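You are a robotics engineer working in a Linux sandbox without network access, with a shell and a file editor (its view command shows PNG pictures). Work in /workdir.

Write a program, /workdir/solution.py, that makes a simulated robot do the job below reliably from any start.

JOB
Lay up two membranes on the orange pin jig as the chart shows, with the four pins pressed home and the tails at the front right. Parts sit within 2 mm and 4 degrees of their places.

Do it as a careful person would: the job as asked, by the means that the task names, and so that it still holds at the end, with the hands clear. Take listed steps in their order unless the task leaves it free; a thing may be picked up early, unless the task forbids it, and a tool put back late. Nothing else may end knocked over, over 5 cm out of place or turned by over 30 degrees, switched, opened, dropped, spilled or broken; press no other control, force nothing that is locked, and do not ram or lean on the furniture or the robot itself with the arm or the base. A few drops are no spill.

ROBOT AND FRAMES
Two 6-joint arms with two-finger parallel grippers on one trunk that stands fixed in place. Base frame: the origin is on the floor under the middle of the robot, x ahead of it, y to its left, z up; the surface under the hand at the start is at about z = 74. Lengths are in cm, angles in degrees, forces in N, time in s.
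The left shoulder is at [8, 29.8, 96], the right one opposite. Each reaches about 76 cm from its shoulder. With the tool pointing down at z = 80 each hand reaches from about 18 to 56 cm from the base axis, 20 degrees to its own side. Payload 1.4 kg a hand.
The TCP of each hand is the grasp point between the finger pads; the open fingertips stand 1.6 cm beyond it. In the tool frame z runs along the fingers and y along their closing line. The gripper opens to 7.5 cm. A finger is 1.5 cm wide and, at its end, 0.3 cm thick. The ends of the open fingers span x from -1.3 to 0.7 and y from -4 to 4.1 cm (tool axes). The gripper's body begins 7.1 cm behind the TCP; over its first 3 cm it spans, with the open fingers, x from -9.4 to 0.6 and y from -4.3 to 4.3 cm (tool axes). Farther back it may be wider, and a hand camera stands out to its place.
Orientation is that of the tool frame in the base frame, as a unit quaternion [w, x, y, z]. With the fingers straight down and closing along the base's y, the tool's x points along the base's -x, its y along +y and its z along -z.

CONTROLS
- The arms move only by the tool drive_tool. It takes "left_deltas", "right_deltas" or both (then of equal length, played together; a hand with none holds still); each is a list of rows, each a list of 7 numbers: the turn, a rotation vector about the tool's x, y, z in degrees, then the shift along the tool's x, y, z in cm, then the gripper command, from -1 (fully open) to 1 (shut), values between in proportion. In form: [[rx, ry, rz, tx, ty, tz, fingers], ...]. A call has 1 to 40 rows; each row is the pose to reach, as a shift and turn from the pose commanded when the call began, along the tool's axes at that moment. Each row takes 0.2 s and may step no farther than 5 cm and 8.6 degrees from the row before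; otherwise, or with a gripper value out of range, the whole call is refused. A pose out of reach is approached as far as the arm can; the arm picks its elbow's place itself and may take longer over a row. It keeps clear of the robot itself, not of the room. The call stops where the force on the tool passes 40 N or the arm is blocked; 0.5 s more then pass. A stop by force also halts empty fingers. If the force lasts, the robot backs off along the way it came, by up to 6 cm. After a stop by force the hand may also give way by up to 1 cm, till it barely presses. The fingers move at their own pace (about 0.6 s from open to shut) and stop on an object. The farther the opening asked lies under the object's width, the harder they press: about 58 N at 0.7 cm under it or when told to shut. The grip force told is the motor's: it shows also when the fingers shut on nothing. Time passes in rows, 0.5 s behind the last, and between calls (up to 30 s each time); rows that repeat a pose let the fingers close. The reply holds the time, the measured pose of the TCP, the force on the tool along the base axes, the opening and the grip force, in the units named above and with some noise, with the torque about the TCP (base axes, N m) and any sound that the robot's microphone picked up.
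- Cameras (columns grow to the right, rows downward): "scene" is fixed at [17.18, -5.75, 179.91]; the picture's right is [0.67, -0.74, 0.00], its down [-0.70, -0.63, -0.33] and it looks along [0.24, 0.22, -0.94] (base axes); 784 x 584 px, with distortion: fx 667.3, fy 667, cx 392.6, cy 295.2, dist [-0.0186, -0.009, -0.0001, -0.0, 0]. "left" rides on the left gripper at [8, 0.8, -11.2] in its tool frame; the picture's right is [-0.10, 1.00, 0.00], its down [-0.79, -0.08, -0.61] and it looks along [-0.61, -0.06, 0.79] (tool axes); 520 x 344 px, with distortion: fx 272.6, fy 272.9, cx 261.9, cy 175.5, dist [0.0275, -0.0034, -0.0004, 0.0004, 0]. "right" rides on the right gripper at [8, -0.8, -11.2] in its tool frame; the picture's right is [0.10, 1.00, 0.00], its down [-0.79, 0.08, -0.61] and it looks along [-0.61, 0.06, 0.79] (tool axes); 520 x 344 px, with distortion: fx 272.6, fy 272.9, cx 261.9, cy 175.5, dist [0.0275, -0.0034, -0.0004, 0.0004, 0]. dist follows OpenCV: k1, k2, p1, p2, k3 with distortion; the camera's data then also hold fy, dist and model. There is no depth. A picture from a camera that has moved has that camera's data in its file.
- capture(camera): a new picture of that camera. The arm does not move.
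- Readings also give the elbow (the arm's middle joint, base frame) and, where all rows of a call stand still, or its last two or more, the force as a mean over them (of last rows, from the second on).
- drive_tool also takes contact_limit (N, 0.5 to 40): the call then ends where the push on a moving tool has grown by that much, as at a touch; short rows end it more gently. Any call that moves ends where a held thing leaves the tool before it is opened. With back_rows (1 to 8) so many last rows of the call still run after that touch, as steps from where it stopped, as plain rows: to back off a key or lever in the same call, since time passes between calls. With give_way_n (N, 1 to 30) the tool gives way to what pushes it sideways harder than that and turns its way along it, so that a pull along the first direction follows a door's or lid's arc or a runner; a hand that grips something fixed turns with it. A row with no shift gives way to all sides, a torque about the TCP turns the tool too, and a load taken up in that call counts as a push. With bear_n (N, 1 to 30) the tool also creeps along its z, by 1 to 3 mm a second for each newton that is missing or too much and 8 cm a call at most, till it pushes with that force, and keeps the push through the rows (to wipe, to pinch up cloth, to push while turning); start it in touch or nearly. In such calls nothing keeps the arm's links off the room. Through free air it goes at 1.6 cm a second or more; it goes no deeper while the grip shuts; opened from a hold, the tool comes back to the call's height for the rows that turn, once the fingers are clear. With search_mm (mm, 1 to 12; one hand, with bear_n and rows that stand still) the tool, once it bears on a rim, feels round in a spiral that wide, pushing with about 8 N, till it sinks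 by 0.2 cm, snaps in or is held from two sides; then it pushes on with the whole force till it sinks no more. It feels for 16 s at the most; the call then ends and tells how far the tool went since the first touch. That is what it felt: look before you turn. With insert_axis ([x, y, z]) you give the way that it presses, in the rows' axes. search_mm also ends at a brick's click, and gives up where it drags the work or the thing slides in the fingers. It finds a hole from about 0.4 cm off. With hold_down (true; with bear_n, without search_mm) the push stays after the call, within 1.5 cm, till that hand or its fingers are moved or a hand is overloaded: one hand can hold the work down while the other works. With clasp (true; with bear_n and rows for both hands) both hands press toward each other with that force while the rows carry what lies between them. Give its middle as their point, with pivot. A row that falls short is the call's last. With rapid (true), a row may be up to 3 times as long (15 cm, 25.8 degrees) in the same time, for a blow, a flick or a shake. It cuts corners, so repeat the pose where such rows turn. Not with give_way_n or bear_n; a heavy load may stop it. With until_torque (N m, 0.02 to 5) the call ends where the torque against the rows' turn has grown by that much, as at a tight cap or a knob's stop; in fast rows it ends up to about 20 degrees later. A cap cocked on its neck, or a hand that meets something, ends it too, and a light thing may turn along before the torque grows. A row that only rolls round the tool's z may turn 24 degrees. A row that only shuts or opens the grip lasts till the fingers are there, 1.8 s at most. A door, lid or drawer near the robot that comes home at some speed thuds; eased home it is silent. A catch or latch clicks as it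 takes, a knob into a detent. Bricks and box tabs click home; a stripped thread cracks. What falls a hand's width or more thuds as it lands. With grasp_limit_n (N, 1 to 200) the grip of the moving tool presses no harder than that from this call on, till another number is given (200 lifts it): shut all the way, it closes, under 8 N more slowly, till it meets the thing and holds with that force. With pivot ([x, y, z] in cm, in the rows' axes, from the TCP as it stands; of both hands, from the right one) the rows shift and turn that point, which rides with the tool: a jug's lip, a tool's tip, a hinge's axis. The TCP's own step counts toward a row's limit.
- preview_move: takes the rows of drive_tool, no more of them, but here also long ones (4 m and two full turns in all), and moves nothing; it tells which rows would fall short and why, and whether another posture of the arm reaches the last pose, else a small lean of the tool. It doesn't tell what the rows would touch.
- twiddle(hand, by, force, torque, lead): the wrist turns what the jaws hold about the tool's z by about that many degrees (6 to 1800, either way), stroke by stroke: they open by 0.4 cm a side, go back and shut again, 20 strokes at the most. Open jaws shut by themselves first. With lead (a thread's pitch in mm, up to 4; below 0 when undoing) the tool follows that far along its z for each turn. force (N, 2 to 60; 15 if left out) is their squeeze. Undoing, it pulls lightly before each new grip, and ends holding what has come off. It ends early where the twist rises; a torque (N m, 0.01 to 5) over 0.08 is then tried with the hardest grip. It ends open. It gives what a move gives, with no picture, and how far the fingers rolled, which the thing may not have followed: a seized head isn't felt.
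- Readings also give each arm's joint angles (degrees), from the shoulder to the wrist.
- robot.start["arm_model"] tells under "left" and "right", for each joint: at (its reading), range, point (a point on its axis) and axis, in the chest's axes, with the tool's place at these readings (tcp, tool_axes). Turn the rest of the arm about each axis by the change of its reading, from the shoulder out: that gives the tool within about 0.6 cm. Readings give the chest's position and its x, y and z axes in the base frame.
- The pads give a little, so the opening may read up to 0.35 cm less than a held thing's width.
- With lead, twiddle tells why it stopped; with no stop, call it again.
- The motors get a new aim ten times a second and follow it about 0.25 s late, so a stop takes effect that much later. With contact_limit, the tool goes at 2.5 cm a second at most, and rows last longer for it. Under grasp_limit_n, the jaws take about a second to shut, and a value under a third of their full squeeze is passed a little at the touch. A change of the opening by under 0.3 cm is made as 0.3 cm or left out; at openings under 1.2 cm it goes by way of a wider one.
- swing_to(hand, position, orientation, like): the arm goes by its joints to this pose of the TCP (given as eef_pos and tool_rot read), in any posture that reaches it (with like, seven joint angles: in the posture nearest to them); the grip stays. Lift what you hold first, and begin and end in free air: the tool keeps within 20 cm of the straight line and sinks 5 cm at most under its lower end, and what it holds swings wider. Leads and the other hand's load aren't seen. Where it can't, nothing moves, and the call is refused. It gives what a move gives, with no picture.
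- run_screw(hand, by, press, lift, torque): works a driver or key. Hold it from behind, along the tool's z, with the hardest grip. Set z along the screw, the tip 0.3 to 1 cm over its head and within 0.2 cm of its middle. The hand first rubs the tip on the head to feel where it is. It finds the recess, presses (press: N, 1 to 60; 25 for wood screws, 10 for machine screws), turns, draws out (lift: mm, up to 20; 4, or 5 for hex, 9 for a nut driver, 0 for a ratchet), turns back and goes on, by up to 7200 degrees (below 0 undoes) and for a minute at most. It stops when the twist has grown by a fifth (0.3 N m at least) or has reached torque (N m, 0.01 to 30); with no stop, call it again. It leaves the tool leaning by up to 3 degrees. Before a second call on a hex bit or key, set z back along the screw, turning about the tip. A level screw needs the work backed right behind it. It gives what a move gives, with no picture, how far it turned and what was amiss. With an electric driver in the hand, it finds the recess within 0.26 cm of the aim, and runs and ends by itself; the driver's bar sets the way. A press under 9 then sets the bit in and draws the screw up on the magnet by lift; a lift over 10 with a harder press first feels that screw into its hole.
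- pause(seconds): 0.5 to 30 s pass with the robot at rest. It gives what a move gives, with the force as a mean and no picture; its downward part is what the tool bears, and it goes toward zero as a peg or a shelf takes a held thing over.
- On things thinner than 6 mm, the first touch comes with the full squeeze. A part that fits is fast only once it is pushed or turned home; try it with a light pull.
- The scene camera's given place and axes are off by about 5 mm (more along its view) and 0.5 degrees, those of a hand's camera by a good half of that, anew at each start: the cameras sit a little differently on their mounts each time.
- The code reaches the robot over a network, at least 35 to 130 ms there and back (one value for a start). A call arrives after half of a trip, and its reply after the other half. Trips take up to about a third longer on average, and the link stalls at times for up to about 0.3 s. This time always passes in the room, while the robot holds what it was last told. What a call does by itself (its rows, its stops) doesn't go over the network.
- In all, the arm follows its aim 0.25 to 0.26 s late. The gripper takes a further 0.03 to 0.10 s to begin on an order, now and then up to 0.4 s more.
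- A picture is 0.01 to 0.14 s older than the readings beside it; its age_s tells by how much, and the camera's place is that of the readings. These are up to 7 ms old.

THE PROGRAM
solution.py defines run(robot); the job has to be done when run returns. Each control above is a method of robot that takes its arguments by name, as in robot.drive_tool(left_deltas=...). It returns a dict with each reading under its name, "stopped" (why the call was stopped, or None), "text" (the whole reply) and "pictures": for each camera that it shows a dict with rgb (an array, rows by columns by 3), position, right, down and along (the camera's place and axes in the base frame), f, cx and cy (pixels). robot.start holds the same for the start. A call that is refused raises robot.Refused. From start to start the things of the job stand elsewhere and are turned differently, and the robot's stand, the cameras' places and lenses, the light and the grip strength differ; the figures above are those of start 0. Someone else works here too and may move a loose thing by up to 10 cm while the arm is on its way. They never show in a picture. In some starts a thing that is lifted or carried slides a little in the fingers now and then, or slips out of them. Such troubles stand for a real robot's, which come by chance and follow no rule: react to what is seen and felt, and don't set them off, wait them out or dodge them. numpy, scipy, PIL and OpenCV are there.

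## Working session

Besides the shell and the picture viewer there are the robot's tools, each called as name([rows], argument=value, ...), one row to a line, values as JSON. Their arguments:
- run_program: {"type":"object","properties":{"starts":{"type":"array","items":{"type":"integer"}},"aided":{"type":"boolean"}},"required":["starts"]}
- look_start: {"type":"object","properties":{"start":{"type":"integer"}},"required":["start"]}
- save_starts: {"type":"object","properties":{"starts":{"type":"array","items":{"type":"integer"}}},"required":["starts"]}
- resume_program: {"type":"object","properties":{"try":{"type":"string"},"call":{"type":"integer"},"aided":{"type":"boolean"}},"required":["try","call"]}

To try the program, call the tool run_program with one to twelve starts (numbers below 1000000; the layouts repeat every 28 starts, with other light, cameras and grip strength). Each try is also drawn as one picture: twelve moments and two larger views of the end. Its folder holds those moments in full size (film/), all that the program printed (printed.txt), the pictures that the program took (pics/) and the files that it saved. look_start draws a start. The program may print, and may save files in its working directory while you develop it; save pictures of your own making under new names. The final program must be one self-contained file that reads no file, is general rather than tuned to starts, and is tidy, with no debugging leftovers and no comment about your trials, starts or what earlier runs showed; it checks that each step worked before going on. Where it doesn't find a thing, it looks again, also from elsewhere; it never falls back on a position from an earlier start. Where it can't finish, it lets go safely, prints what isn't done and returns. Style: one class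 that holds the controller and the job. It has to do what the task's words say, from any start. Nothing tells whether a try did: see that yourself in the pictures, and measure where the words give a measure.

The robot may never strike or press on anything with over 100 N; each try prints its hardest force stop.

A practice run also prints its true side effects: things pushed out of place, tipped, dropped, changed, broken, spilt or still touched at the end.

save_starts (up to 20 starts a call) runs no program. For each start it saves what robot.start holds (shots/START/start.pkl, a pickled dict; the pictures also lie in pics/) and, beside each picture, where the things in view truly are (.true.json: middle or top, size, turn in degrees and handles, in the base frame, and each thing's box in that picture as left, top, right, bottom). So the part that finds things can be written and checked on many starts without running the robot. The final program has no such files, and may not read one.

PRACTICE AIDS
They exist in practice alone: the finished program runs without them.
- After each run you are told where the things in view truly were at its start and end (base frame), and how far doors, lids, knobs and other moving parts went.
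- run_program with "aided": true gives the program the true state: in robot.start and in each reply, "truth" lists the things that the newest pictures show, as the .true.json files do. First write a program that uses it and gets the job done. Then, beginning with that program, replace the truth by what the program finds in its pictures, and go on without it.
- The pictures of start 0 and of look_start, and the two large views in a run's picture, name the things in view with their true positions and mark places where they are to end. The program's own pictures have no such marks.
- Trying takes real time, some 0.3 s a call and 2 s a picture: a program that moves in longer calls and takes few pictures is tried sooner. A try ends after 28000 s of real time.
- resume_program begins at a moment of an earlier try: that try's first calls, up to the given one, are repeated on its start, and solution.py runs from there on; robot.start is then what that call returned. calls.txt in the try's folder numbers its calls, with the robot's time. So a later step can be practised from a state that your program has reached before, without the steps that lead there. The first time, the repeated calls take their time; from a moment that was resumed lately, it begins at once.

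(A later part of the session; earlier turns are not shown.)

run_program(starts=[1092,1093,1094,1095,1096,1097,1098,1099,1100,1101,1102,1103], aided=true)

```text
start 1092: the program ran to its end; ended at 441 s after 343 calls; force stops 0; side effects: none; picture: runs/074_start1092/film.png
truly, at the start (base frame, cm): pin jig middle [48.5, 19.0, 74.6], turned -90.0 degrees; clear keypad film middle [38.9, 49.0, 76.0], turned -115.0 degrees; green keypad film middle [47.1, 45.2, 76.0], turned -115.0 degrees; white spacer film middle [56.0, 43.1, 76.0], turned -115.0 degrees; white spacer film middle [39.4, -14.5, 76.0], turned -80.0 degrees; clear keypad film middle [48.6, -14.8, 76.0], turned -80.0 degrees; green keypad film middle [57.5, -13.2, 76.0], turned -80.0 degrees; register pin middle [31.4, 26.9, 75.7], turned -90.0 degrees; register pin middle [31.4, 23.5, 75.7], turned -90.0 degrees; register pin middle [31.4, 20.1, 75.7], turned -90.0 degrees; register pin middle [31.4, 16.7, 75.7], turned -90.0 degrees; pin block middle [31.4, 21.8, 74.6], turned -90.0 degrees; film rest middle [48.3, -12.9, 75.0], turned -80.0 degrees; door lever middle [8.9, 87.2, 102.1], turned to -0.0 degrees (shut 0.0, open 40.0); film rest middle [47.9, 46.9, 75.0], turned -115.0 degrees
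truly, at the end (base frame, cm): pin jig middle [44.8, 17.6, 74.6], turned -88.0 degrees; clear keypad film middle [48.9, 17.1, 75.4], turned -88.0 degrees; green keypad film middle [49.0, 17.1, 75.2], turned -88.0 degrees; white spacer film middle [48.9, 19.0, 75.3], turned -88.0 degrees; white spacer film middle [40.5, 18.7, 75.3], turned -88.0 degrees; clear keypad film middle [40.6, 16.8, 75.4], turned -88.0 degrees; green keypad film middle [40.6, 16.8, 75.2], turned -88.0 degrees; register pin middle [49.9, 26.9, 75.7], turned -81.0 degrees; register pin middle [50.5, 11.2, 75.7], turned -108.0 degrees; register pin middle [41.5, 26.6, 75.7], turned -80.0 degrees; register pin middle [42.1, 10.8, 75.7], turned -115.0 degrees; film rest middle [47.9, 46.9, 75.0], turned -115.0 degrees; pin block middle [31.5, 21.9, 74.6], turned -90.0 degrees; digital scale tare button middle [56.2, -70.5, 97.9], slid to -0.0 (shut 0.0, open 0.2); digital scale middle [64.8, -65.0, 96.9], turned -90.0 degrees; door lever middle [8.9, 87.2, 102.1], turned to -0.0 degrees (shut 0.0, open 40.0)
truly, parts that move: door lever turns from 0 (shut) to 40 (open) degrees: -0 at the start, -0 to -0 on the way, -0 at the end; digital scale tare button slides from 0 (shut) to 2 (open) mm: -0 at the start, -0 to -0 on the way, -0 at the end

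start 1093: the program ran to its end; ended at 511 s after 336 calls; force stops 0; side effects: none; picture: runs/074_start1093/film.png
truly, at the start (base frame, cm): pin jig middle [53.5, -1.0, 74.6], turned -90.0 degrees; clear keypad film middle [38.1, 28.1, 76.0], turned -82.0 degrees; green keypad film middle [47.0, 29.4, 76.0], turned -82.0 degrees; white spacer film middle [55.7, 32.5, 76.0], turned -82.0 degrees; white spacer film middle [41.7, -27.5, 76.0], turned -99.0 degrees; clear keypad film middle [50.3, -30.9, 76.0], turned -99.0 degrees; green keypad film middle [59.1, -32.4, 76.0], turned -99.0 degrees; register pin middle [37.2, 6.4, 75.7], turned -95.0 degrees; register pin middle [37.0, 3.0, 75.7], turned -95.0 degrees; register pin middle [36.7, -0.4, 75.7], turned -95.0 degrees; register pin middle [36.4, -3.8, 75.7], turned -95.0 degrees; pin block middle [36.8, 1.3, 74.6], turned -95.0 degrees; film rest middle [46.8, 31.3, 75.0], turned -82.0 degrees; film rest middle [50.6, -29.0, 75.0], turned -99.0 degrees
truly, at the end (base frame, cm): pin jig middle [61.3, 12.0, 74.6], turned -96.0 degrees; clear keypad film middle [57.0, 11.8, 75.4], turned -96.0 degrees; green keypad film middle [57.1, 11.8, 75.2], turned -96.0 degrees; white spacer film middle [57.2, 13.7, 75.3], turned -96.0 degrees; white spacer film middle [65.5, 12.8, 75.3], turned -95.0 degrees; clear keypad film middle [59.3, 3.5, 76.5], turned -96.0 degrees; green keypad film middle [65.3, 10.9, 75.2], turned -96.0 degrees; register pin middle [67.6, 20.6, 75.7], turned -112.0 degrees; register pin middle [59.2, 21.4, 75.7], turned -106.0 degrees; register pin middle [57.7, 5.7, 75.7], turned -67.0 degrees; register pin middle [66.0, 4.8, 75.7], turned -70.0 degrees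; door lever middle [13.9, 67.2, 102.1], turned to -0.0 degrees (shut 0.0, open 40.0); film rest middle [46.6, 32.1, 75.0], turned -79.0 degrees; film rest middle [47.9, -29.1, 75.0], turned -100.0 degrees; door middle [-15.0, 67.2, 99.9], turned to 0.0 degrees (shut 0.0, open 100.0)
truly, parts that move: door lever turns from 0 (shut) to 40 (open) degrees: -0 at the start, -0 to -0 on the way, -0 at the end; door turns from 0 (shut) to 100 (open) degrees: 0 at the start, 0 to 0 on the way, 0 at the end
Stopped: a clear film could not be laid
Not done: clear films to lay: 1

start 1094: the program ran to its end; ended at 842 s after 597 calls; force stops 0; side effects: none; picture: runs/074_start1094/film.png
truly, at the start (base frame, cm): pin jig middle [52.9, 2.2, 74.6], turned 103.0 degrees; clear keypad film middle [37.5, 29.6, 76.0], turned -83.0 degrees; green keypad film middle [46.4, 30.6, 76.0], turned -83.0 degrees; white spacer film middle [55.2, 33.6, 76.0], turned -83.0 degrees; white spacer film middle [33.4, -27.0, 76.0], turned -83.0 degrees; clear keypad film middle [42.6, -27.8, 76.0], turned -83.0 degrees; green keypad film middle [51.5, -26.7, 76.0], turned -83.0 degrees; register pin middle [32.2, 10.4, 75.7], turned -82.0 degrees; register pin middle [32.7, 7.1, 75.7], turned -82.0 degrees; register pin middle [33.2, 3.7, 75.7], turned -82.0 degrees; register pin middle [36.8, -9.1, 75.5], turned -173.0 degrees; film rest middle [42.3, -25.9, 75.0], turned -83.0 degrees; pin block middle [32.9, 5.4, 74.6], turned -82.0 degrees; film rest middle [46.2, 32.5, 75.0], turned -83.0 degrees
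truly, at the end (base frame, cm): pin jig middle [50.8, 2.7, 74.6], turned -86.0 degrees; clear keypad film middle [55.1, 2.2, 75.4], turned -86.0 degrees; green keypad film middle [55.0, 2.2, 75.2], turned -86.0 degrees; white spacer film middle [54.9, 4.1, 75.3], turned -86.0 degrees; white spacer film middle [46.5, 3.6, 75.3], turned -86.0 degrees; clear keypad film middle [46.7, 1.7, 75.4], turned -86.0 degrees; green keypad film middle [46.6, 1.7, 75.2], turned -87.0 degrees; register pin middle [47.3, 11.6, 75.7], turned 97.0 degrees; register pin middle [56.7, -3.7, 75.7], turned 56.0 degrees; register pin middle [55.7, 12.1, 75.7], turned 110.0 degrees; register pin middle [48.3, -4.2, 75.7], turned 25.0 degrees; door lever middle [8.9, 72.2, 102.1], turned to -0.0 degrees (shut 0.0, open 40.0); film rest middle [46.2, 32.5, 75.0], turned -83.0 degrees; film rest middle [42.3, -25.9, 75.0], turned -83.0 degrees
truly, parts that move: door lever turns from 0 (shut) to 40 (open) degrees: -0 at the start, -0 to -0 on the way, -0 at the end

start 1095: the program ran to its end; ended at 597 s after 432 calls; force stops 0; side effects: none; picture: runs/074_start1095/film.png
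truly, at the start (base frame, cm): pin jig middle [43.5, 9.0, 74.6], turned -90.0 degrees; clear keypad film middle [29.4, 36.8, 76.0], turned -89.0 degrees; green keypad film middle [38.4, 37.0, 76.0], turned -89.0 degrees; white spacer film middle [47.4, 39.1, 76.0], turned -89.0 degrees; white spacer film middle [36.1, -18.6, 76.0], turned -103.0 degrees; clear keypad film middle [44.4, -22.5, 76.0], turned -103.0 degrees; green keypad film middle [53.2, -24.5, 76.0], turned -103.0 degrees; register pin middle [29.2, 17.0, 75.7], turned -87.0 degrees; register pin middle [29.3, 13.6, 75.7], turned -87.0 degrees; register pin middle [29.5, 10.2, 75.7], turned -87.0 degrees; register pin middle [29.7, 6.8, 75.7], turned -87.0 degrees; pin block middle [29.4, 11.9, 74.6], turned -87.0 degrees; film rest middle [38.4, 38.9, 75.0], turned -89.0 degrees; film rest middle [44.9, -20.6, 75.0], turned -103.0 degrees; lay-up chart middle [71.7, 17.2, 87.3], turned -87.0 degrees
truly, at the end (base frame, cm): pin jig middle [43.8, 8.9, 74.6], turned -90.0 degrees; clear keypad film middle [48.0, 8.2, 75.4], turned -90.0 degrees; green keypad film middle [48.1, 8.2, 75.2], turned -90.0 degrees; white spacer film middle [48.0, 10.1, 75.3], turned -90.0 degrees; white spacer film middle [39.6, 10.1, 75.3], turned -90.0 degrees; clear keypad film middle [39.6, 8.2, 75.4], turned -90.0 degrees; green keypad film middle [39.6, 8.2, 75.2], turned -90.0 degrees; register pin middle [40.9, 18.0, 75.7], turned -60.0 degrees; register pin middle [40.9, 2.2, 75.7], turned 16.0 degrees; register pin middle [49.3, 18.0, 75.7], turned -61.0 degrees; register pin middle [49.3, 2.2, 75.7], turned -73.0 degrees; film rest middle [38.4, 38.9, 75.0], turned -89.0 degrees; pin block middle [29.4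, 11.8, 74.6], turned -87.0 degrees; film rest middle [44.9, -20.6, 75.0], turned -103.0 degrees; door lever middle [3.9, 77.2, 102.1], turned to -0.0 degrees (shut 0.0, open 40.0)
truly, parts that move: door lever turns from 0 (shut) to 40 (open) degrees: -0 at the start, -0 to -0 on the way, -0 at the end

start 1096: the program ran to its end; ended at 407 s after 269 calls; force stops 0; side effects: none; picture: runs/074_start1096/film.png
truly, at the start (base frame, cm): pin jig middle [38.5, 19.0, 74.6], turned -90.0 degrees; green keypad film middle [32.9, 46.7, 76.0], turned -107.0 degrees; white spacer film middle [42.1, 45.9, 76.0], turned -107.0 degrees; white spacer film middle [33.4, -5.7, 76.0], turned -90.0 degrees; clear keypad film middle [42.4, -7.6, 76.0], turned -90.0 degrees; green keypad film middle [51.4, -7.5, 76.0], turned -90.0 degrees; register pin middle [23.8, 12.6, 75.7], turned -87.0 degrees; register pin middle [24.0, 9.2, 75.7], turned -87.0 degrees; register pin middle [24.2, 5.9, 75.7], turned -87.0 degrees; register pin middle [24.4, 2.5, 75.7], turned -87.0 degrees; pin block middle [24.1, 7.5, 74.6], turned -87.0 degrees; film rest middle [42.4, -5.7, 75.0], turned -90.0 degrees; film rest middle [33.5, 48.5, 75.0], turned -107.0 degrees; lay-up chart middle [66.3, 14.9, 87.3], turned -89.0 degrees
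truly, at the end (base frame, cm): pin jig middle [38.5, 19.0, 74.6], turned -90.0 degrees; clear keypad film middle [42.7, 18.3, 75.4], turned -90.0 degrees; green keypad film middle [42.7, 18.3, 75.2], turned -90.0 degrees; white spacer film middle [34.3, 20.2, 75.3], turned -90.0 degrees; white spacer film middle [42.8, 20.2, 75.3], turned -90.0 degrees; clear keypad film middle [34.3, 18.3, 75.4], turned -90.0 degrees; green keypad film middle [34.3, 18.3, 75.2], turned -90.0 degrees; register pin middle [44.0, 12.3, 75.7], turned -35.0 degrees; register pin middle [35.6, 28.1, 75.7], turned -7.0 degrees; register pin middle [35.6, 12.3, 75.7], turned -31.0 degrees; register pin middle [44.1, 28.1, 75.7], turned -13.0 degrees; film rest middle [33.5, 48.5, 75.0], turned -107.0 degrees; digital scale middle [54.8, -65.0, 96.9], turned -90.0 degrees; top tool chest drawer middle [46.5, -80.0, 86.3], slid to 0.0 (shut 0.0, open 37.5); pin block middle [24.1, 7.6, 74.6], turned -87.0 degrees
truly, parts that move: top tool chest drawer slides from 0 (shut) to 375 (open) mm: 0 at the start, 0 to 0 on the way, 0 at the end

start 1097: the program ran to its end; ended at 350 s after 295 calls; force stops 0; side effects: none; picture: runs/074_start1097/film.png
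truly, at the start (base frame, cm): pin jig middle [43.5, 9.0, 74.6], turned -90.0 degrees; clear keypad film middle [30.3, 38.9, 76.0], turned -104.0 degrees; green keypad film middle [39.0, 36.7, 76.0], turned -104.0 degrees; white spacer film middle [48.2, 36.4, 76.0], turned -104.0 degrees; white spacer film middle [41.0, -21.4, 76.0], turned -97.0 degrees; clear keypad film middle [49.7, -24.3, 76.0], turned -97.0 degrees; green keypad film middle [58.7, -25.4, 76.0], turned -97.0 degrees; register pin middle [28.6, 13.2, 75.7], turned -82.0 degrees; register pin middle [29.0, 9.8, 75.7], turned -82.0 degrees; register pin middle [29.5, 6.5, 75.7], turned -82.0 degrees; register pin middle [29.9, 3.1, 75.7], turned -82.0 degrees; pin block middle [29.3, 8.2, 74.6], turned -82.0 degrees; film rest middle [39.5, 38.6, 75.0], turned -104.0 degrees; film rest middle [50.0, -22.4, 75.0], turned -97.0 degrees; digital scale tare button middle [51.2, -80.5, 97.9], slid to -0.0 (shut 0.0, open 0.2); lay-up chart middle [70.0, 14.4, 87.3], turned -94.0 degrees
truly, at the end (base frame, cm): pin jig middle [43.5, 9.0, 74.6], turned -90.0 degrees; clear keypad film middle [47.7, 8.2, 75.4], turned -90.0 degrees; green keypad film middle [47.7, 8.3, 75.2], turned -90.0 degrees; white spacer film middle [47.7, 10.2, 75.3], turned -90.0 degrees; white spacer film middle [39.3, 10.2, 75.3], turned -90.0 degrees; clear keypad film middle [39.3, 8.3, 75.4], turned -90.0 degrees; green keypad film middle [39.3, 8.3, 75.2], turned -90.0 degrees; register pin middle [40.6, 2.3, 75.7], turned -69.0 degrees; register pin middle [49.0, 18.1, 75.7], turned -57.0 degrees; register pin middle [49.0, 2.3, 75.7], turned -72.0 degrees; register pin middle [40.6, 18.1, 75.7], turned -68.0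 degrees; film rest middle [39.5, 38.5, 75.0], turned -104.0 degrees; film rest middle [47.7, -23.5, 75.0], turned -96.0 degrees; pin block middle [29.2, 8.2, 74.6], turned -82.0 degrees; digital scale tare button middle [51.2, -80.5, 97.9], slid to -0.0 (shut 0.0, open 0.2)
truly, parts that move: digital scale tare button slides from 0 (shut) to 2 (open) mm: -0 at the start, -0 to -0 on the way, -0 at the end

start 1098: the program ran to its end; ended at 361 s after 276 calls; force stops 0; side effects: none; picture: runs/074_start1098/film.png
truly, at the start (base frame, cm): pin jig middle [43.5, 14.0, 74.6], turned -90.0 degrees; clear keypad film middle [33.2, 44.3, 76.0], turned -89.0 degrees; green keypad film middle [42.2, 44.5, 76.0], turned -89.0 degrees; white spacer film middle [51.1, 46.5, 76.0], turned -89.0 degrees; white spacer film middle [34.5, -20.9, 76.0], turned -64.0 degrees; clear keypad film middle [43.4, -18.7, 76.0], turned -64.0 degrees; green keypad film middle [51.5, -14.8, 76.0], turned -64.0 degrees; register pin middle [28.5, 17.7, 75.7], turned -98.0 degrees; register pin middle [28.0, 14.3, 75.7], turned -98.0 degrees; register pin middle [27.6, 10.9, 75.7], turned -98.0 degrees; register pin middle [27.1, 7.5, 75.7], turned -98.0 degrees; pin block middle [27.8, 12.6, 74.6], turned -98.0 degrees; film rest middle [42.6, -17.0, 75.0], turned -64.0 degrees; film rest middle [42.2, 46.4, 75.0], turned -89.0 degrees; lay-up chart middle [70.8, 15.6, 87.3], turned -91.0 degrees
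truly, at the end (base frame, cm): pin jig middle [43.5, 14.0, 74.6], turned -90.0 degrees; clear keypad film middle [47.7, 13.3, 75.4], turned -90.0 degrees; green keypad film middle [47.7, 13.3, 75.2], turned -90.0 degrees; white spacer film middle [47.7, 15.1, 75.3], turned -90.0 degrees; white spacer film middle [39.3, 15.2, 75.3], turned -90.0 degrees; clear keypad film middle [39.2, 13.3, 75.4], turned -90.0 degrees; green keypad film middle [39.3, 13.3, 75.2], turned -90.0 degrees; register pin middle [49.0, 23.1, 75.7], turned -62.0 degrees; register pin middle [49.0, 7.3, 75.7], turned -75.0 degrees; register pin middle [40.6, 23.1, 75.7], turned -53.0 degrees; register pin middle [40.6, 7.3, 75.7], turned -69.0 degrees; film rest middle [42.2, 46.4, 75.0], turned -89.0 degrees; film rest middle [42.6, -17.0, 75.0], turned -64.0 degrees; pin block middle [27.8, 12.6, 74.6], turned -97.0 degrees

start 1099: the program ran to its end; ended at 358 s after 288 calls; force stops 0; side effects: none; picture: runs/074_start1099/film.png
truly, at the start (base frame, cm): pin jig middle [48.5, 9.0, 74.6], turned -90.0 degrees; clear keypad film middle [34.6, 42.4, 76.0], turned -118.0 degrees; green keypad film middle [42.5, 38.1, 76.0], turned -118.0 degrees; white spacer film middle [51.3, 35.5, 76.0], turned -118.0 degrees; white spacer film middle [36.9, -19.1, 76.0], turned -92.0 degrees; clear keypad film middle [45.8, -21.3, 76.0], turned -92.0 degrees; green keypad film middle [54.8, -21.7, 76.0], turned -92.0 degrees; register pin middle [33.3, 16.1, 75.7], turned -102.0 degrees; register pin middle [32.6, 12.8, 75.7], turned -102.0 degrees; register pin middle [31.9, 9.4, 75.7], turned -102.0 degrees; register pin middle [31.3, 6.1, 75.7], turned -102.0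 degrees; pin block middle [32.3, 11.1, 74.6], turned -102.0 degrees; film rest middle [45.9, -19.4, 75.0], turned -92.0 degrees; film rest middle [43.4, 39.8, 75.0], turned -118.0 degrees; lay-up chart middle [72.6, 11.0, 87.3], turned -82.0 degrees
truly, at the end (base frame, cm): pin jig middle [49.4, 8.4, 74.6], turned -89.0 degrees; clear keypad film middle [53.7, 7.7, 75.4], turned -89.0 degrees; green keypad film middle [53.7, 7.7, 75.2], turned -89.0 degrees; white spacer film middle [53.7, 9.6, 75.3], turned -89.0 degrees; white spacer film middle [45.2, 9.6, 75.3], turned -89.0 degrees; clear keypad film middle [45.2, 7.6, 75.4], turned -89.0 degrees; green keypad film middle [45.3, 7.6, 75.2], turned -89.0 degrees; register pin middle [54.8, 17.5, 75.7], turned -105.0 degrees; register pin middle [55.1, 1.7, 75.7], turned -103.0 degrees; register pin middle [46.6, 1.6, 75.7], turned -113.0 degrees; register pin middle [46.4, 17.4, 75.7], turned -106.0 degrees; film rest middle [43.4, 39.8, 75.0], turned -118.0 degrees; door lever middle [8.9, 77.2, 102.1], turned to -0.0 degrees (shut 0.0, open 40.0); pin block middle [32.3, 11.3, 74.6], turned -102.0 degrees; film rest middle [45.9, -19.4, 75.0], turned -92.0 degrees
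truly, parts that move: door lever turns from 0 (shut) to 40 (open) degrees: -0 at the start, -0 to -0 on the way, -0 at the end

start 1100: the program ran to its end; ended at 374 s after 286 calls; force stops 0; side effects: none; picture: runs/074_start1100/film.png
truly, at the start (base frame, cm): pin jig middle [43.5, -1.0, 74.6], turned -90.0 degrees; clear keypad film middle [34.3, 27.7, 76.0], turned -101.0 degrees; green keypad film middle [43.1, 26.1, 76.0], turned -101.0 degrees; white spacer film middle [52.3, 26.3, 76.0], turned -101.0 degrees; white spacer film middle [28.7, -26.7, 76.0], turned -93.0 degrees; clear keypad film middle [37.6, -29.0, 76.0], turned -93.0 degrees; green keypad film middle [46.6, -29.5, 76.0], turned -93.0 degrees; register pin middle [30.8, 8.0, 75.7], turned -91.0 degrees; register pin middle [30.7, 4.6, 75.7], turned -91.0 degrees; register pin middle [30.7, 1.2, 75.7], turned -91.0 degrees; register pin middle [30.7, -2.2, 75.7], turned -91.0 degrees; pin block middle [30.7, 2.9, 74.6], turned -91.0 degrees; film rest middle [37.7, -27.1, 75.0], turned -93.0 degrees; film rest middle [43.5, 27.9, 75.0], turned -101.0 degrees; lay-up chart middle [69.9, -0.6, 87.3], turned -88.0 degrees
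truly, at the end (base frame, cm): pin jig middle [43.5, -1.0, 74.6], turned -90.0 degrees; clear keypad film middle [47.7, -1.7, 75.4], turned -90.0 degrees; green keypad film middle [47.8, -1.7, 75.2], turned -90.0 degrees; white spacer film middle [47.8, 0.1, 75.3], turned -90.0 degrees; white spacer film middle [39.3, 0.2, 75.3], turned -90.0 degrees; clear keypad film middle [39.3, -1.7, 75.4], turned -90.0 degrees; green keypad film middle [39.3, -1.7, 75.2], turned -90.0 degrees; register pin middle [40.6, 8.1, 75.7], turned -77.0 degrees; register pin middle [49.0, 8.1, 75.7], turned -116.0 degrees; register pin middle [40.6, -7.7, 75.7], turned -98.0 degrees; register pin middle [49.0, -7.7, 75.7], turned -66.0 degrees; film rest middle [37.7, -27.1, 75.0], turned -93.0 degrees; door lever middle [3.9, 67.2, 102.1], turned to -0.0 degrees (shut 0.0, open 40.0); film rest middle [43.5, 27.9, 75.0], turned -101.0 degrees
truly, parts that move: door lever turns from 0 (shut) to 40 (open) degrees: -0 at the start, -0 to -0 on the way, -0 at the end

start 1101: the program ran to its end; ended at 408 s after 307 calls; force stops 0; side effects: none; picture: runs/074_start1101/film.png
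truly, at the start (base frame, cm): pin jig middle [51.5, 10.2, 74.6], turned -80.0 degrees; clear keypad film middle [38.5, 37.1, 76.0], turned -86.0 degrees; green keypad film middle [47.5, 37.7, 76.0], turned -86.0 degrees; white spacer film middle [56.4, 40.2, 76.0], turned -86.0 degrees; white spacer film middle [39.1, -19.0, 76.0], turned -87.0 degrees; clear keypad film middle [48.1, -20.4, 76.0], turned -87.0 degrees; green keypad film middle [57.1, -19.9, 76.0], turned -87.0 degrees; register pin middle [35.5, 5.4, 75.7], turned -92.0 degrees; register pin middle [35.4, 2.0, 75.7], turned -92.0 degrees; register pin middle [35.3, -1.4, 75.7], turned -92.0 degrees; register pin middle [35.2, -4.8, 75.7], turned -92.0 degrees; pin block middle [35.4, 0.3, 74.6], turned -92.0 degrees; film rest middle [47.4, 39.6, 75.0], turned -86.0 degrees; film rest middle [48.0, -18.5, 75.0], turned -87.0 degrees
truly, at the end (base frame, cm): pin jig middle [51.6, 10.1, 74.6], turned -80.0 degrees; clear keypad film middle [55.9, 10.1, 75.4], turned -79.0 degrees; green keypad film middle [55.9, 10.2, 75.2], turned -80.0 degrees; white spacer film middle [47.3, 10.5, 75.3], turned -79.0 degrees; white spacer film middle [55.6, 12.0, 75.3], turned -80.0 degrees; clear keypad film middle [47.6, 8.6, 75.4], turned -80.0 degrees; green keypad film middle [47.6, 8.7, 75.2], turned -79.0 degrees; register pin middle [55.4, 20.0, 75.7], turned -92.0 degrees; register pin middle [47.1, 18.5, 75.7], turned -108.0 degrees; register pin middle [58.3, 4.5, 75.7], turned -116.0 degrees; register pin middle [50.0, 2.9, 75.7], turned -117.0 degrees; film rest middle [47.4, 39.6, 75.0], turned -86.0 degrees; film rest middle [45.4, -19.0, 75.0], turned -87.0 degrees

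start 1102: the program ran to its end; ended at 388 s after 278 calls; force stops 0; side effects: none; picture: runs/074_start1102/film.png
truly, at the start (base frame, cm): pin jig middle [43.5, 14.0, 74.6], turned -90.0 degrees; clear keypad film middle [29.0, 45.5, 76.0], turned -103.0 degrees; green keypad film middle [37.8, 43.4, 76.0], turned -103.0 degrees; white spacer film middle [47.0, 43.2, 76.0], turned -103.0 degrees; white spacer film middle [37.0, -12.4, 76.0], turned -124.0 degrees; clear keypad film middle [43.4, -19.0, 76.0], turned -124.0 degrees; green keypad film middle [50.8, -24.1, 76.0], turned -124.0 degrees; register pin middle [30.0, 21.5, 75.7], turned -96.0 degrees; register pin middle [29.6, 18.1, 75.7], turned -96.0 degrees; register pin middle [29.2, 14.7, 75.7], turned -96.0 degrees; register pin middle [28.9, 11.4, 75.7], turned -96.0 degrees; pin block middle [29.4, 16.4, 74.6], turned -96.0 degrees; film rest middle [38.2, 45.2, 75.0], turned -103.0 degrees; film rest middle [44.5, -17.5, 75.0], turned -124.0 degrees; lay-up chart middle [68.7, 18.9, 87.3], turned -95.0 degrees
truly, at the end (base frame, cm): pin jig middle [43.5, 14.0, 74.6], turned -90.0 degrees; clear keypad film middle [47.8, 13.3, 75.4], turned -90.0 degrees; green keypad film middle [47.7, 13.3, 75.2], turned -90.0 degrees; white spacer film middle [47.8, 15.2, 75.3], turned -90.0 degrees; white spacer film middle [39.3, 15.2, 75.3], turned -90.0 degrees; clear keypad film middle [39.3, 13.3, 75.4], turned -90.0 degrees; green keypad film middle [39.3, 13.3, 75.2], turned -90.0 degrees; register pin middle [49.0, 23.1, 75.7], turned -72.0 degrees; register pin middle [49.0, 7.3, 75.7], turned -82.0 degrees; register pin middle [40.6, 23.1, 75.7], turned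 -59.0 degrees; register pin middle [40.6, 7.3, 75.7], turned -75.0 degrees; film rest middle [38.2, 45.2, 75.0], turned -103.0 degrees; pin block middle [29.5, 16.4, 74.6], turned -97.0 degrees; digital scale tare button middle [51.2, -75.5, 97.9], slid to -0.0 (shut 0.0, open 0.2); digital scale middle [59.8, -70.0, 96.9], turned -90.0 degrees; film rest middle [44.5, -17.5, 75.0], turned -124.0 degrees
truly, parts that move: digital scale tare button slides from 0 (shut) to 2 (open) mm: -0 at the start, -0 to -0 on the way, -0 at the end

start 1103: the program ran to its end; ended at 309 s after 249 calls; force stops 0; side effects: none; picture: runs/074_start1103/film.png
truly, at the start (base frame, cm): pin jig middle [43.5, 14.0, 74.6], turned -90.0 degrees; clear keypad film middle [28.2, 40.8, 76.0], turned -81.0 degrees; green keypad film middle [37.1, 42.3, 76.0], turned -81.0 degrees; white spacer film middle [45.7, 45.6, 76.0], turned -81.0 degrees; white spacer film middle [32.5, -10.6, 76.0], turned -116.0 degrees; clear keypad film middle [39.8, -16.3, 76.0], turned -116.0 degrees; green keypad film middle [47.9, -20.2, 76.0], turned -116.0 degrees; register pin middle [26.6, 23.0, 75.7], turned -90.0 degrees; register pin middle [26.6, 19.6, 75.7], turned -90.0 degrees; register pin middle [26.6, 16.2, 75.7], turned -90.0 degrees; register pin middle [26.6, 12.8, 75.7], turned -90.0 degrees; film rest middle [40.6, -14.6, 75.0], turned -116.0 degrees; pin block middle [26.6, 17.9, 74.6], turned -90.0 degrees; film rest middle [36.8, 44.2, 75.0], turned -81.0 degrees; lay-up chart middle [71.2, 22.9, 87.3], turned -92.0 degrees
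truly, at the end (base frame, cm): pin jig middle [43.5, 14.0, 74.6], turned -90.0 degrees; clear keypad film middle [47.7, 13.3, 75.4], turned -90.0 degrees; green keypad film middle [47.7, 13.3, 75.2], turned -90.0 degrees; white spacer film middle [39.3, 15.2, 75.3], turned -90.0 degrees; white spacer film middle [47.7, 15.2, 75.3], turned -90.0 degrees; clear keypad film middle [39.3, 13.3, 75.4], turned -90.0 degrees; green keypad film middle [39.2, 13.3, 75.2], turned -90.0 degrees; register pin middle [40.6, 7.3, 75.7], turned -119.0 degrees; register pin middle [49.0, 7.3, 75.7], turned -61.0 degrees; register pin middle [40.6, 23.1, 75.7], turned -37.0 degrees; register pin middle [49.0, 23.1, 75.7], turned -46.0 degrees; film rest middle [36.8, 44.2, 75.0], turned -81.0 degrees; pin block middle [26.6, 17.9, 74.6], turned -90.0 degrees; film rest middle [40.6, -14.6, 75.0], turned -116.0 degrees; door lever middle [3.9, 82.2, 102.1], turned to -0.0 degrees (shut 0.0, open 40.0)
truly, parts that move: door lever turns from 0 (shut) to 40 (open) degrees: -0 at the start, -0 to -0 on the way, -0 at the end
```

```bash
cd /workdir && python3 chk.py 74 | cut -c1-400; awk '$1>=150 || $1=="#"' runs/074_start1093/out.txt | grep -v " load \| holes " | cut -c1-200 | head -220
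```

```text
074_start1092 341 cpu 98 pecks 6 plans 6 holes 29 167:ease-rest 180:ease-jig
074_start1093 334 cpu 133 pecks 8 plans 6 holes 22 163:ease-rest 174:ease-jig 324:mf 329:slipped-clear 332:mf 334:slide 334:slide 334:slide Traceback (most recent call last): Not done: clear films to lay: 1
074_start1094 595 cpu 126 pecks 8 plans 6 holes 30 81:empty 122:examine-pin 408:slipped-block
074_start1095 430 cpu 132 pecks 7 plans 7 holes 25 8:oor 126:slipped-pin 131:examine-fallen 131:lying 156:examine-fallen 156:lying 169:mf 171:mf 183:empty 190:examine-fallen 190:lying 217:examine-fallen 217:lying
074_start1096 267 cpu 110 pecks 5 plans 6 holes 23 
074_start1097 292 cpu 56 pecks 6 plans 6 holes 23 155:ease-rest
074_start1098 274 cpu 58 pecks 4 plans 6 holes 28 
074_start1099 286 cpu 65 pecks 6 plans 6 holes 32 
074_start1100 284 cpu 56 pecks 5 plans 7 holes 26 
074_start1101 305 cpu 72 pecks 6 plans 7 holes 26 146:ease-rest 272:slipped-clear
074_start1102 276 cpu 94 pecks 7 plans 6 holes 23 
074_start1103 247 cpu 51 pecks 4 plans 6 holes 19 
   # 40 drive_tool ['the left tool went since the first touch: [1.74, -0.68, -0.7]', 'heard: snap', 'stopped in row 10 (left hand): it sank and bears again, or is held from two sides; the commanded po
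   # 75 drive_tool ['the right tool went since the first touch: [0.46, 0.15, -0.64]', 'heard: snap', 'stopped in row 10 (right hand): it sank and bears again, or is held from two sides; the commanded 
   # 106 drive_tool ['the left tool went since the first touch: [-0.01, 0.01, -0.64]', 'heard: snap', 'stopped in row 10 (left hand): it sank and bears again, or is held from two sides; the commanded 
   # 135 drive_tool ['the right tool went since the first touch: [0.0, -0.01, -0.6]', 'heard: snap', 'stopped in row 10 (right hand): it sank and bears again, or is held from two sides; the commanded 
154 measure left jig fit 0.99 n 142 [1.   1.   0.94 0.  ] tilt 0.6 d [ 0.  -0.  -0.2] moved [-0.07 -0.07  0.  ] 0.4 at [55.87 -2.25 75.2 ] -93
156 measure left jig fit 0.97 n 138 [1.   1.   0.82 0.  ] tilt 0.1 d [ 0.    0.   -0.05] moved [ 0.07 -0.01  0.  ] -0.0 at [55.86 -2.32 75.2 ] -93
158 measure left jig fit 0.98 n 130 [1.   1.   0.86 0.  ] tilt 0.2 d [0.   0.   0.04] moved [-0.06  0.06  0.  ] 0.2 at [55.92 -2.26 75.2 ] -93
163 measure left jig fit 0.70 n 293 [1.   0.52 0.89 0.  ] tilt 0.9 d [ 0.    0.   -0.16] moved [ 0.02 -0.14  0.  ] -0.3 at [55.78 -2.27 75.2 ] -93
163 laid green fit 0.94 [ 0.12 -0.15 -0.13] 1.56 None 
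163 ease rest [-4.3  0. ] 12.76538098009837
163 stroke clear right [-0.    4.09  0.25] [-5.  0.] 2.2
166 measure right clear fit 0.97 n 141 [0.95 0.97 1.   0.  ] tilt 1.0 d [0. 0. 0.] moved [ 0.38 -0.2   0.1 ] -0.1 at [ 50.93 -30.    76.15] -100
168 measure right clear fit 0.98 n 193 [0.93 0.99 1.   0.  ] tilt 0.2 d [0. 0. 0.] moved [ 0.12  0.12 -0.03] -0.2 at [ 51.03 -30.14  76.12] -100
170 measure right clear fit 0.98 n 211 [1.   0.97 1.   0.  ] tilt 0.3 d [0. 0. 0.] moved [0.01 0.01 0.02] 0.2 at [ 51.04 -30.15  76.13] -100
170 approached 2 -0.05 0.12 [ 0.03 -0.09  0.21] False [-5.9, 1.0, 1.7]
172   force [6.3, 0.6, 13.8]
174 measure right clear fit 0.98 n 219 [0.97 0.98 1.   0.  ] tilt 0.1 d [0. 0. 0.] moved [ 0.54 -3.15  0.02] -0.5 at [ 47.84 -30.16  76.17] -100
174 pull [-3.19 -0.01  0.04] -0.5
174 ease jig [-3.72 -2.15]
174 haul [-3.72 -2.15] -0
174 stroke jig left [-14.9    5.7    0.69] [-2.06 -4.9 ] 4.8
179 measure left jig fit 1.00 n 108 [1. 1. 1. 0.] tilt 0.8 d [0.   0.   0.36] moved [0.02 0.16 0.  ] 0.1 at [55.94 -2.3  75.2 ] -93
181 measure left jig fit 1.00 n 97 [1. 1. 1. 0.] tilt 0.2 d [0.   0.   0.02] moved [0.04 0.03 0.  ] 0.0 at [55.96 -2.35 75.2 ] -93
183 measure left jig fit 0.97 n 91 [0.95 0.97 1.   0.  ] tilt 0.1 d [0.   0.   0.02] moved [ 0.12 -0.14  0.  ] -0.3 at [55.82 -2.46 75.2 ] -93
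183 approached 2 -0.02 0.15 [-0.2  -0.39 -0.05] False [-0.9, 0.3, 2.8]
184   force [-9.8, 6.3, 1.9]
186 measure left jig fit 0.98 n 159 [1.   1.   0.87 0.  ] tilt 0.1 d [ 0.    0.   -0.15] moved [ 1.2  -0.41  0.  ] -0.2 at [55.34 -3.63 75.2 ] -94
186 pull [-0.48 -1.18  0.  ] -0.2
186 haul [-3.29 -0.79] 0
186 stroke jig left [-14.9    5.7    0.69] [-1.61 -4.  ] 3.7
189 measure left jig fit 1.00 n 81 [1. 1. 1. 0.] tilt 0.2 d [ 0.  0. -0.] moved [ 0.23 -0.14  0.  ] -0.1 at [55.18 -3.85 75.2 ] -94
191 measure left jig fit 1.00 n 106 [1. 1. 1. 0.] tilt 0.2 d [0.   0.   0.12] moved [ 0.05 -0.05  0.  ] -0.2 at [55.12 -3.9  75.2 ] -94
193 measure left jig fit 0.97 n 96 [0.95 1.   1.   0.5 ] tilt 0.1 d [0.   0.   0.06] moved [-0.25  0.12  0.  ] 0.0 at [55.26 -3.66 75.2 ] -94
193 approached 2 0.15 0.14 [-0.1  -0.38  0.11] False [0.3, 0.2, 2.1]
194   force [-7.4, 6.3, 2.7]
196 measure left jig fit 1.00 n 162 [1. 1. 1. 0.] tilt 0.1 d [ 0.   0.  -0.2] moved [ 0.48 -0.06  0.  ] -0.1 at [55.16 -4.14 75.2 ] -94
196 pull [-0.1  -0.48  0.  ] -0.1
196 haul [-3.11 -0.28] 1
196 film plan green right 1 (5, 0.55, 0, -10, 5, False) False 8.4
200 measure right green fit 0.99 n 144 [0.98 0.99 1.   0.  ] tilt 1.7 d [0. 0. 0.] moved [-0.67 -0.02 -0.01] 0.5 at [ 56.81 -31.07  76.16] -100
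202 measure right green fit 0.98 n 152 [1.   0.96 1.   0.  ] tilt 1.3 d [0. 0. 0.] moved [ 0.14  0.1  -0.02] -0.1 at [ 56.89 -31.22  76.14] -100
204 measure right green fit 0.95 n 143 [1.  0.9 1.  0. ] tilt 1.0 d [0. 0. 0.] moved [0.16 0.02 0.01] -0.1 at [ 56.88 -31.39  76.15] -100
206 measure right green fit 0.97 n 143 [1.   0.94 1.   0.  ] tilt 1.1 d [0. 0. 0.] moved [-0.07  0.01  0.05] 0.2 at [ 56.91 -31.32  76.2 ] -100
206 approached 3 -0.03 0.20 [-0.35  0.13 -0.07] False [3.1, -1.0, 0.3]
212 measure right jig fit 0.96 n 119 [1.   0.   0.   0.95] tilt 1.3 d [ 0.   -0.    0.15] moved [-0.33 -0.37  0.  ] 0.2 at [54.81 -3.78 75.2 ] -94
214 measure right jig fit 0.96 n 108 [1.   0.   0.   0.95] tilt 0.5 d [ 0.    0.   -0.14] moved [-0.21 -0.21  0.  ] 0.4 at [54.62 -3.56 75.2 ] -93
216 measure right jig fit 0.96 n 123 [0.96 0.   0.   0.96] tilt 0.6 d [-0.    0.   -0.13] moved [-0.05  0.02  0.  ] -0.1 at [54.64 -3.52 75.2 ] -94
218 measure right jig fit 0.95 n 125 [0.89 0.   0.   0.97] tilt 0.2 d [0.   0.   0.01] moved [0.03 0.02 0.  ] -0.0 at [54.66 -3.55 75.2 ] -94
220 measure right jig fit 0.97 n 118 [0.95 0.   0.   0.97] tilt 0.7 d [0.   0.   0.19] moved [0.07 0.06 0.  ] 0.1 at [54.71 -3.62 75.2 ] -94
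222 measure right jig fit 0.96 n 127 [0.93 0.   0.   0.97] tilt 0.7 d [-0.    0.   -0.11] moved [0.16 0.08 0.  ] -0.5 at [54.77 -3.79 75.2 ] -94
224 measure right jig fit 0.97 n 116 [0.88 0.   0.   0.99] tilt 0.1 d [ 0.    0.   -0.03] moved [-0.   -0.01  0.  ] 0.1 at [54.76 -3.78 75.2 ] -94
229 measure right jig fit 0.78 n 384 [1.   0.   0.88 0.97] tilt 0.4 d [ 0.    0.   -0.17] moved [0.19 0.1  0.  ] 0.2 at [54.85 -3.98 75.2 ] -94
229 laid green fit 0.91 [ 0.07 -0.24 -0.2 ] 1.57 None 
229 film plan white left 0 (0, 0.85, 0, 28, 0, False) False 4.2
232 measure left white fit 0.99 n 151 [1.   0.99 1.   0.  ] tilt 1.0 d [0. 0. 0.] moved [ 0.45 -0.45 -0.13] -0.5 at [55.89 30.79 76.27] -82
234 measure left white fit 0.99 n 196 [1.   0.99 1.   0.  ] tilt 1.2 d [0. 0. 0.] moved [-0.06  0.09 -0.08] 0.2 at [55.97 30.86 76.19] -82
236 measure left white fit 1.00 n 206 [1. 1. 1. 0.] tilt 0.9 d [0. 0. 0.] moved [-0.2   0.04  0.03] 0.2 at [55.98 31.06 76.22] -82
238 measure left white fit 1.00 n 205 [1.   0.99 1.   0.  ] tilt 1.0 d [0. 0. 0.] moved [-0.03  0.02  0.01] 0.1 at [55.99 31.09 76.23] -82
240 measure left white fit 1.00 n 206 [1. 1. 1. 0.] tilt 0.9 d [0. 0. 0.] moved [-0.06  0.03  0.07] 0.1 at [56.01 31.15 76.3 ] -82
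240 approached 4 -0.37 0.22 [ 0.39 -0.2   0.04] False [9.0, 1.3, -1.2]
246 measure left jig fit 0.93 n 156 [0.79 0.   0.67 0.97] tilt 0.9 d [0.   0.   0.06] moved [0.13 0.02 0.  ] 0.1 at [54.86 -4.11 75.2 ] -94
248 measure left jig fit 0.88 n 166 [0.87 0.   0.4  0.91] tilt 0.2 d [ 0.    0.   -0.11] moved [0.02 0.02 0.  ] 0.0 at [54.89 -4.12 75.2 ] -93
250 measure left jig fit 0.87 n 176 [0.77 0.   0.4  0.93] tilt 0.0 d [ 0.    0.   -0.05] moved [ 0.07 -0.05  0.  ] -0.3 at [54.83 -4.19 75.2 ] -94
252 measure left jig fit 0.85 n 171 [0.74 0.   0.4  0.91] tilt 0.1 d [ 0.   -0.   -0.04] moved [ 0.13 -0.08  0.  ] -0.1 at [54.75 -4.31 75.2 ] -94
254 measure left jig fit 0.87 n 167 [0.79 0.   0.4  0.92] tilt 0.1 d [0.   0.   0.06] moved [-0.   -0.01  0.  ] 0.0 at [54.74 -4.31 75.2 ] -94
256 measure left jig fit 0.85 n 172 [0.87 0.   0.4  0.88] tilt 0.1 d [ 0.    0.   -0.03] moved [ 0.1  -0.06  0.  ] -0.2 at [54.67 -4.4  75.2 ] -94
261 measure left jig fit 0.88 n 444 [0.9  0.   0.59 0.9 ] tilt 1.3 d [0.   0.   0.03] moved [-0.72  0.35  0.  ] -0.9 at [55.07 -3.71 75.2 ] -95
261 laid white fit 0.94 [ 0.26 -0.08  0.22] inf None 
261 film plan white right 1 (5, 0.55, 0, -20, 0, False) False 8.4
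264 measure right white fit 0.93 n 147 [1.   0.88 1.   0.  ] tilt 1.8 d [0. 0. 0.] moved [-0.22  0.14 -0.02] -0.2 at [ 39.34 -28.09  76.18] -100
266 measure right white fit 0.95 n 143 [1.   0.96 0.81 0.  ] tilt 1.5 d [0. 0. 0.] moved [ 0.13 -0.09 -0.19] 0.0 at [ 39.23 -28.2   75.98] -100
268 measure right white fit 0.96 n 136 [1.   0.95 0.88 0.  ] tilt 1.4 d [0. 0. 0.] moved [ 0.15 -0.03 -0.01] -0.1 at [ 39.18 -28.34  75.96] -100
270 measure right white fit 0.96 n 128 [1.   0.95 0.88 0.  ] tilt 1.4 d [0. 0. 0.] moved [ 0.02 -0.04  0.05] -0.0 at [ 39.14 -28.35  76.01] -100
270 approached 3 -0.01 0.14 [-0.06  0.16  0.11] False [-1.8, 2.7, 2.6]
276 measure right jig fit 0.91 n 145 [0.95 0.   0.   0.9 ] tilt 1.0 d [-0.   -0.    0.27] moved [ 0.21 -0.42  0.  ] 1.0 at [54.63 -3.88 75.2 ] -94
278 measure right jig fit 0.91 n 137 [1.   0.   0.   0.88] tilt 0.5 d [ 0.    0.   -0.11] moved [0.02 0.03 0.  ] 0.1 at [54.66 -3.9  75.2 ] -94
280 measure right jig fit 0.86 n 112 [1.   0.   0.   0.83] tilt 0.3 d [0. 0. 0.] moved [-0.01  0.02  0.  ] -0.0 at [54.68 -3.89 75.2 ] -94
285 measure right jig fit 0.79 n 419 [1.   0.   0.78 0.72] tilt 1.1 d [0.   0.   0.03] moved [0.26 0.07 0.  ] 0.3 at [54.73 -4.15 75.2 ] -94
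285 laid white fit 0.84 [ 0.18 -0.02  0.18] inf None 
285 film plan clear left 0 (0, 0.85, 0, 28, 0, False) False 3.4
288 measure left clear fit 0.99 n 162 [1.   0.98 1.   0.  ] tilt 0.9 d [0. 0. 0.] moved [ 0.18 -0.17 -0.19] -0.4 at [38.05 28.38 76.12] -82
290 measure left clear fit 0.96 n 201 [1.   0.93 1.   0.  ] tilt 1.0 d [0. 0. 0.] moved [ 0.02  0.03 -0.07] -0.0 at [38.09 28.37 76.04] -82
292 measure left clear fit 0.86 n 188 [1.   0.75 1.   0.  ] tilt 0.7 d [0. 0. 0.] moved [ 0.02 -0.   -0.01] 0.2 at [38.09 28.35 76.03] -82
292 approached 2 0.08 0.06 [0.38 0.01 0.31] False [0.1, 0.4, 2.1]
298 measure left jig fit 0.91 n 148 [1.  0.  0.  0.9] tilt 1.2 d [-0.    0.    0.04] moved [-0.19  0.06  0.  ] 0.0 at [54.8  -3.97 75.2 ] -94
300 measure left jig fit 0.84 n 152 [1.   0.   0.   0.87] tilt 0.1 d [ 0.   -0.   -0.04] moved [0.08 0.02 0.  ] 0.1 at [54.82 -4.05 75.2 ] -94
302 measure left jig fit 0.84 n 175 [0.98 0.   0.17 0.85] tilt 0.3 d [0.   0.   0.02] moved [-0.03 -0.    0.  ] -0.3 at [54.82 -4.02 75.2 ] -94
307 measure left jig fit 0.90 n 456 [0.95 0.   0.6  0.91] tilt 1.3 d [ 0.   0.  -0.2] moved [0.04 0.04 0.  ] 0.4 at [54.86 -4.06 75.2 ] -93
307 laid clear fit 0.72 [ 0.19 -0.17  0.18] 1.73 None 
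307 film plan clear right 1 (5, 0.55, 0, -10, 5, False) False 8.5
310 measure right clear fit 1.00 n 153 [1. 1. 1. 0.] tilt 1.3 d [0. 0. 0.] moved [-0.24 -0.55  0.18] 0.2 at [ 47.5  -29.59  76.18] -100
312 measure right clear fit 0.87 n 139 [0.96 0.78 1.   0.  ] tilt 0.8 d [0. 0. 0.] moved [ 0.07 -0.   -0.12] 0.0 at [ 47.49 -29.66  76.07] -100
314 measure right clear fit 0.81 n 123 [0.93 0.7  1.   0.  ] tilt 0.9 d [0. 0. 0.] moved [ 0.27  0.   -0.03] -0.3 at [ 47.45 -29.92  76.04] -100
316 measure right clear fit 0.82 n 118 [0.85 0.76 1.   0.  ] tilt 0.9 d [0. 0. 0.] moved [0.01 0.06 0.12] 0.2 at [ 47.51 -29.94  76.16] -100
318 measure right clear fit 0.81 n 116 [0.83 0.74 1.   0.  ] tilt 1.4 d [0. 0. 0.] moved [-0.14 -0.04 -0.07] 0.1 at [ 47.49 -29.8   76.09] -100
318 approached 4 0.26 0.26 [ 0.19 -0.17  0.07] True [-1.7, 2.2, 0.8]
324 measure failed right jig (np.float64(0.3235294117647059), np.int64(55))
328 measure right jig fit 0.76 n 70 [0.79 0.   0.35 0.94] tilt 1.0 d [0. 0. 0.] moved [-11.48   5.73   0.  ] -1.8 at [61.27  7.05 75.2 ] -95
   # 329 drive_tool ['stopped in row 21 (right hand): the held thing left the tool; the commanded pose is now the measured one']
329 slipped clear 4.49 [59.   -0.86 80.82]
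332 measure right jig fit 0.94 n 424 [0.84 0.   0.83 0.98] tilt 0.7 d [ 0.    0.   -0.45] moved [-4.06 -0.02  0.  ] -0.6 at [61.63 11.09 75.2 ] -96
332 measure failed right clear None
334 measure right jig fit 0.91 n 329 [0.84 0.   0.76 0.98] tilt 0.6 d [0.   0.   0.05] moved [-0.15 -0.05  0.  ] 0.4 at [61.59 11.24 75.2 ] -95
334 measure right clear fit 0.89 n 71 [0.94 0.77 1.   0.  ] tilt 23.0 d [0. 0. 0.] moved [0.16 0.07 1.51] -2.4 at [59.67  4.44 76.71] -97
334 slide [-4.32  5.51] inf inf 0
334 slide [0.36 2.98] inf inf 0
334 slide [-5.51 -4.32] inf inf 0
Stopped: a clear film could not be laid
Traceback (most recent call last):
  File "solution.py", line 1912, in run
    step()
    ~~~~^^
  File "solution.py", line 1895, in work
    self.lay_film(kind)
    ~~~~~~~~~~~~~^^^^^^
  File "solution.py", line 1860, in lay_film
    raise RuntimeError(f"a {kind} film could not be laid")
RuntimeError: a clear film could not be laid
Not done: clear films to lay: 1
cpu 133
```

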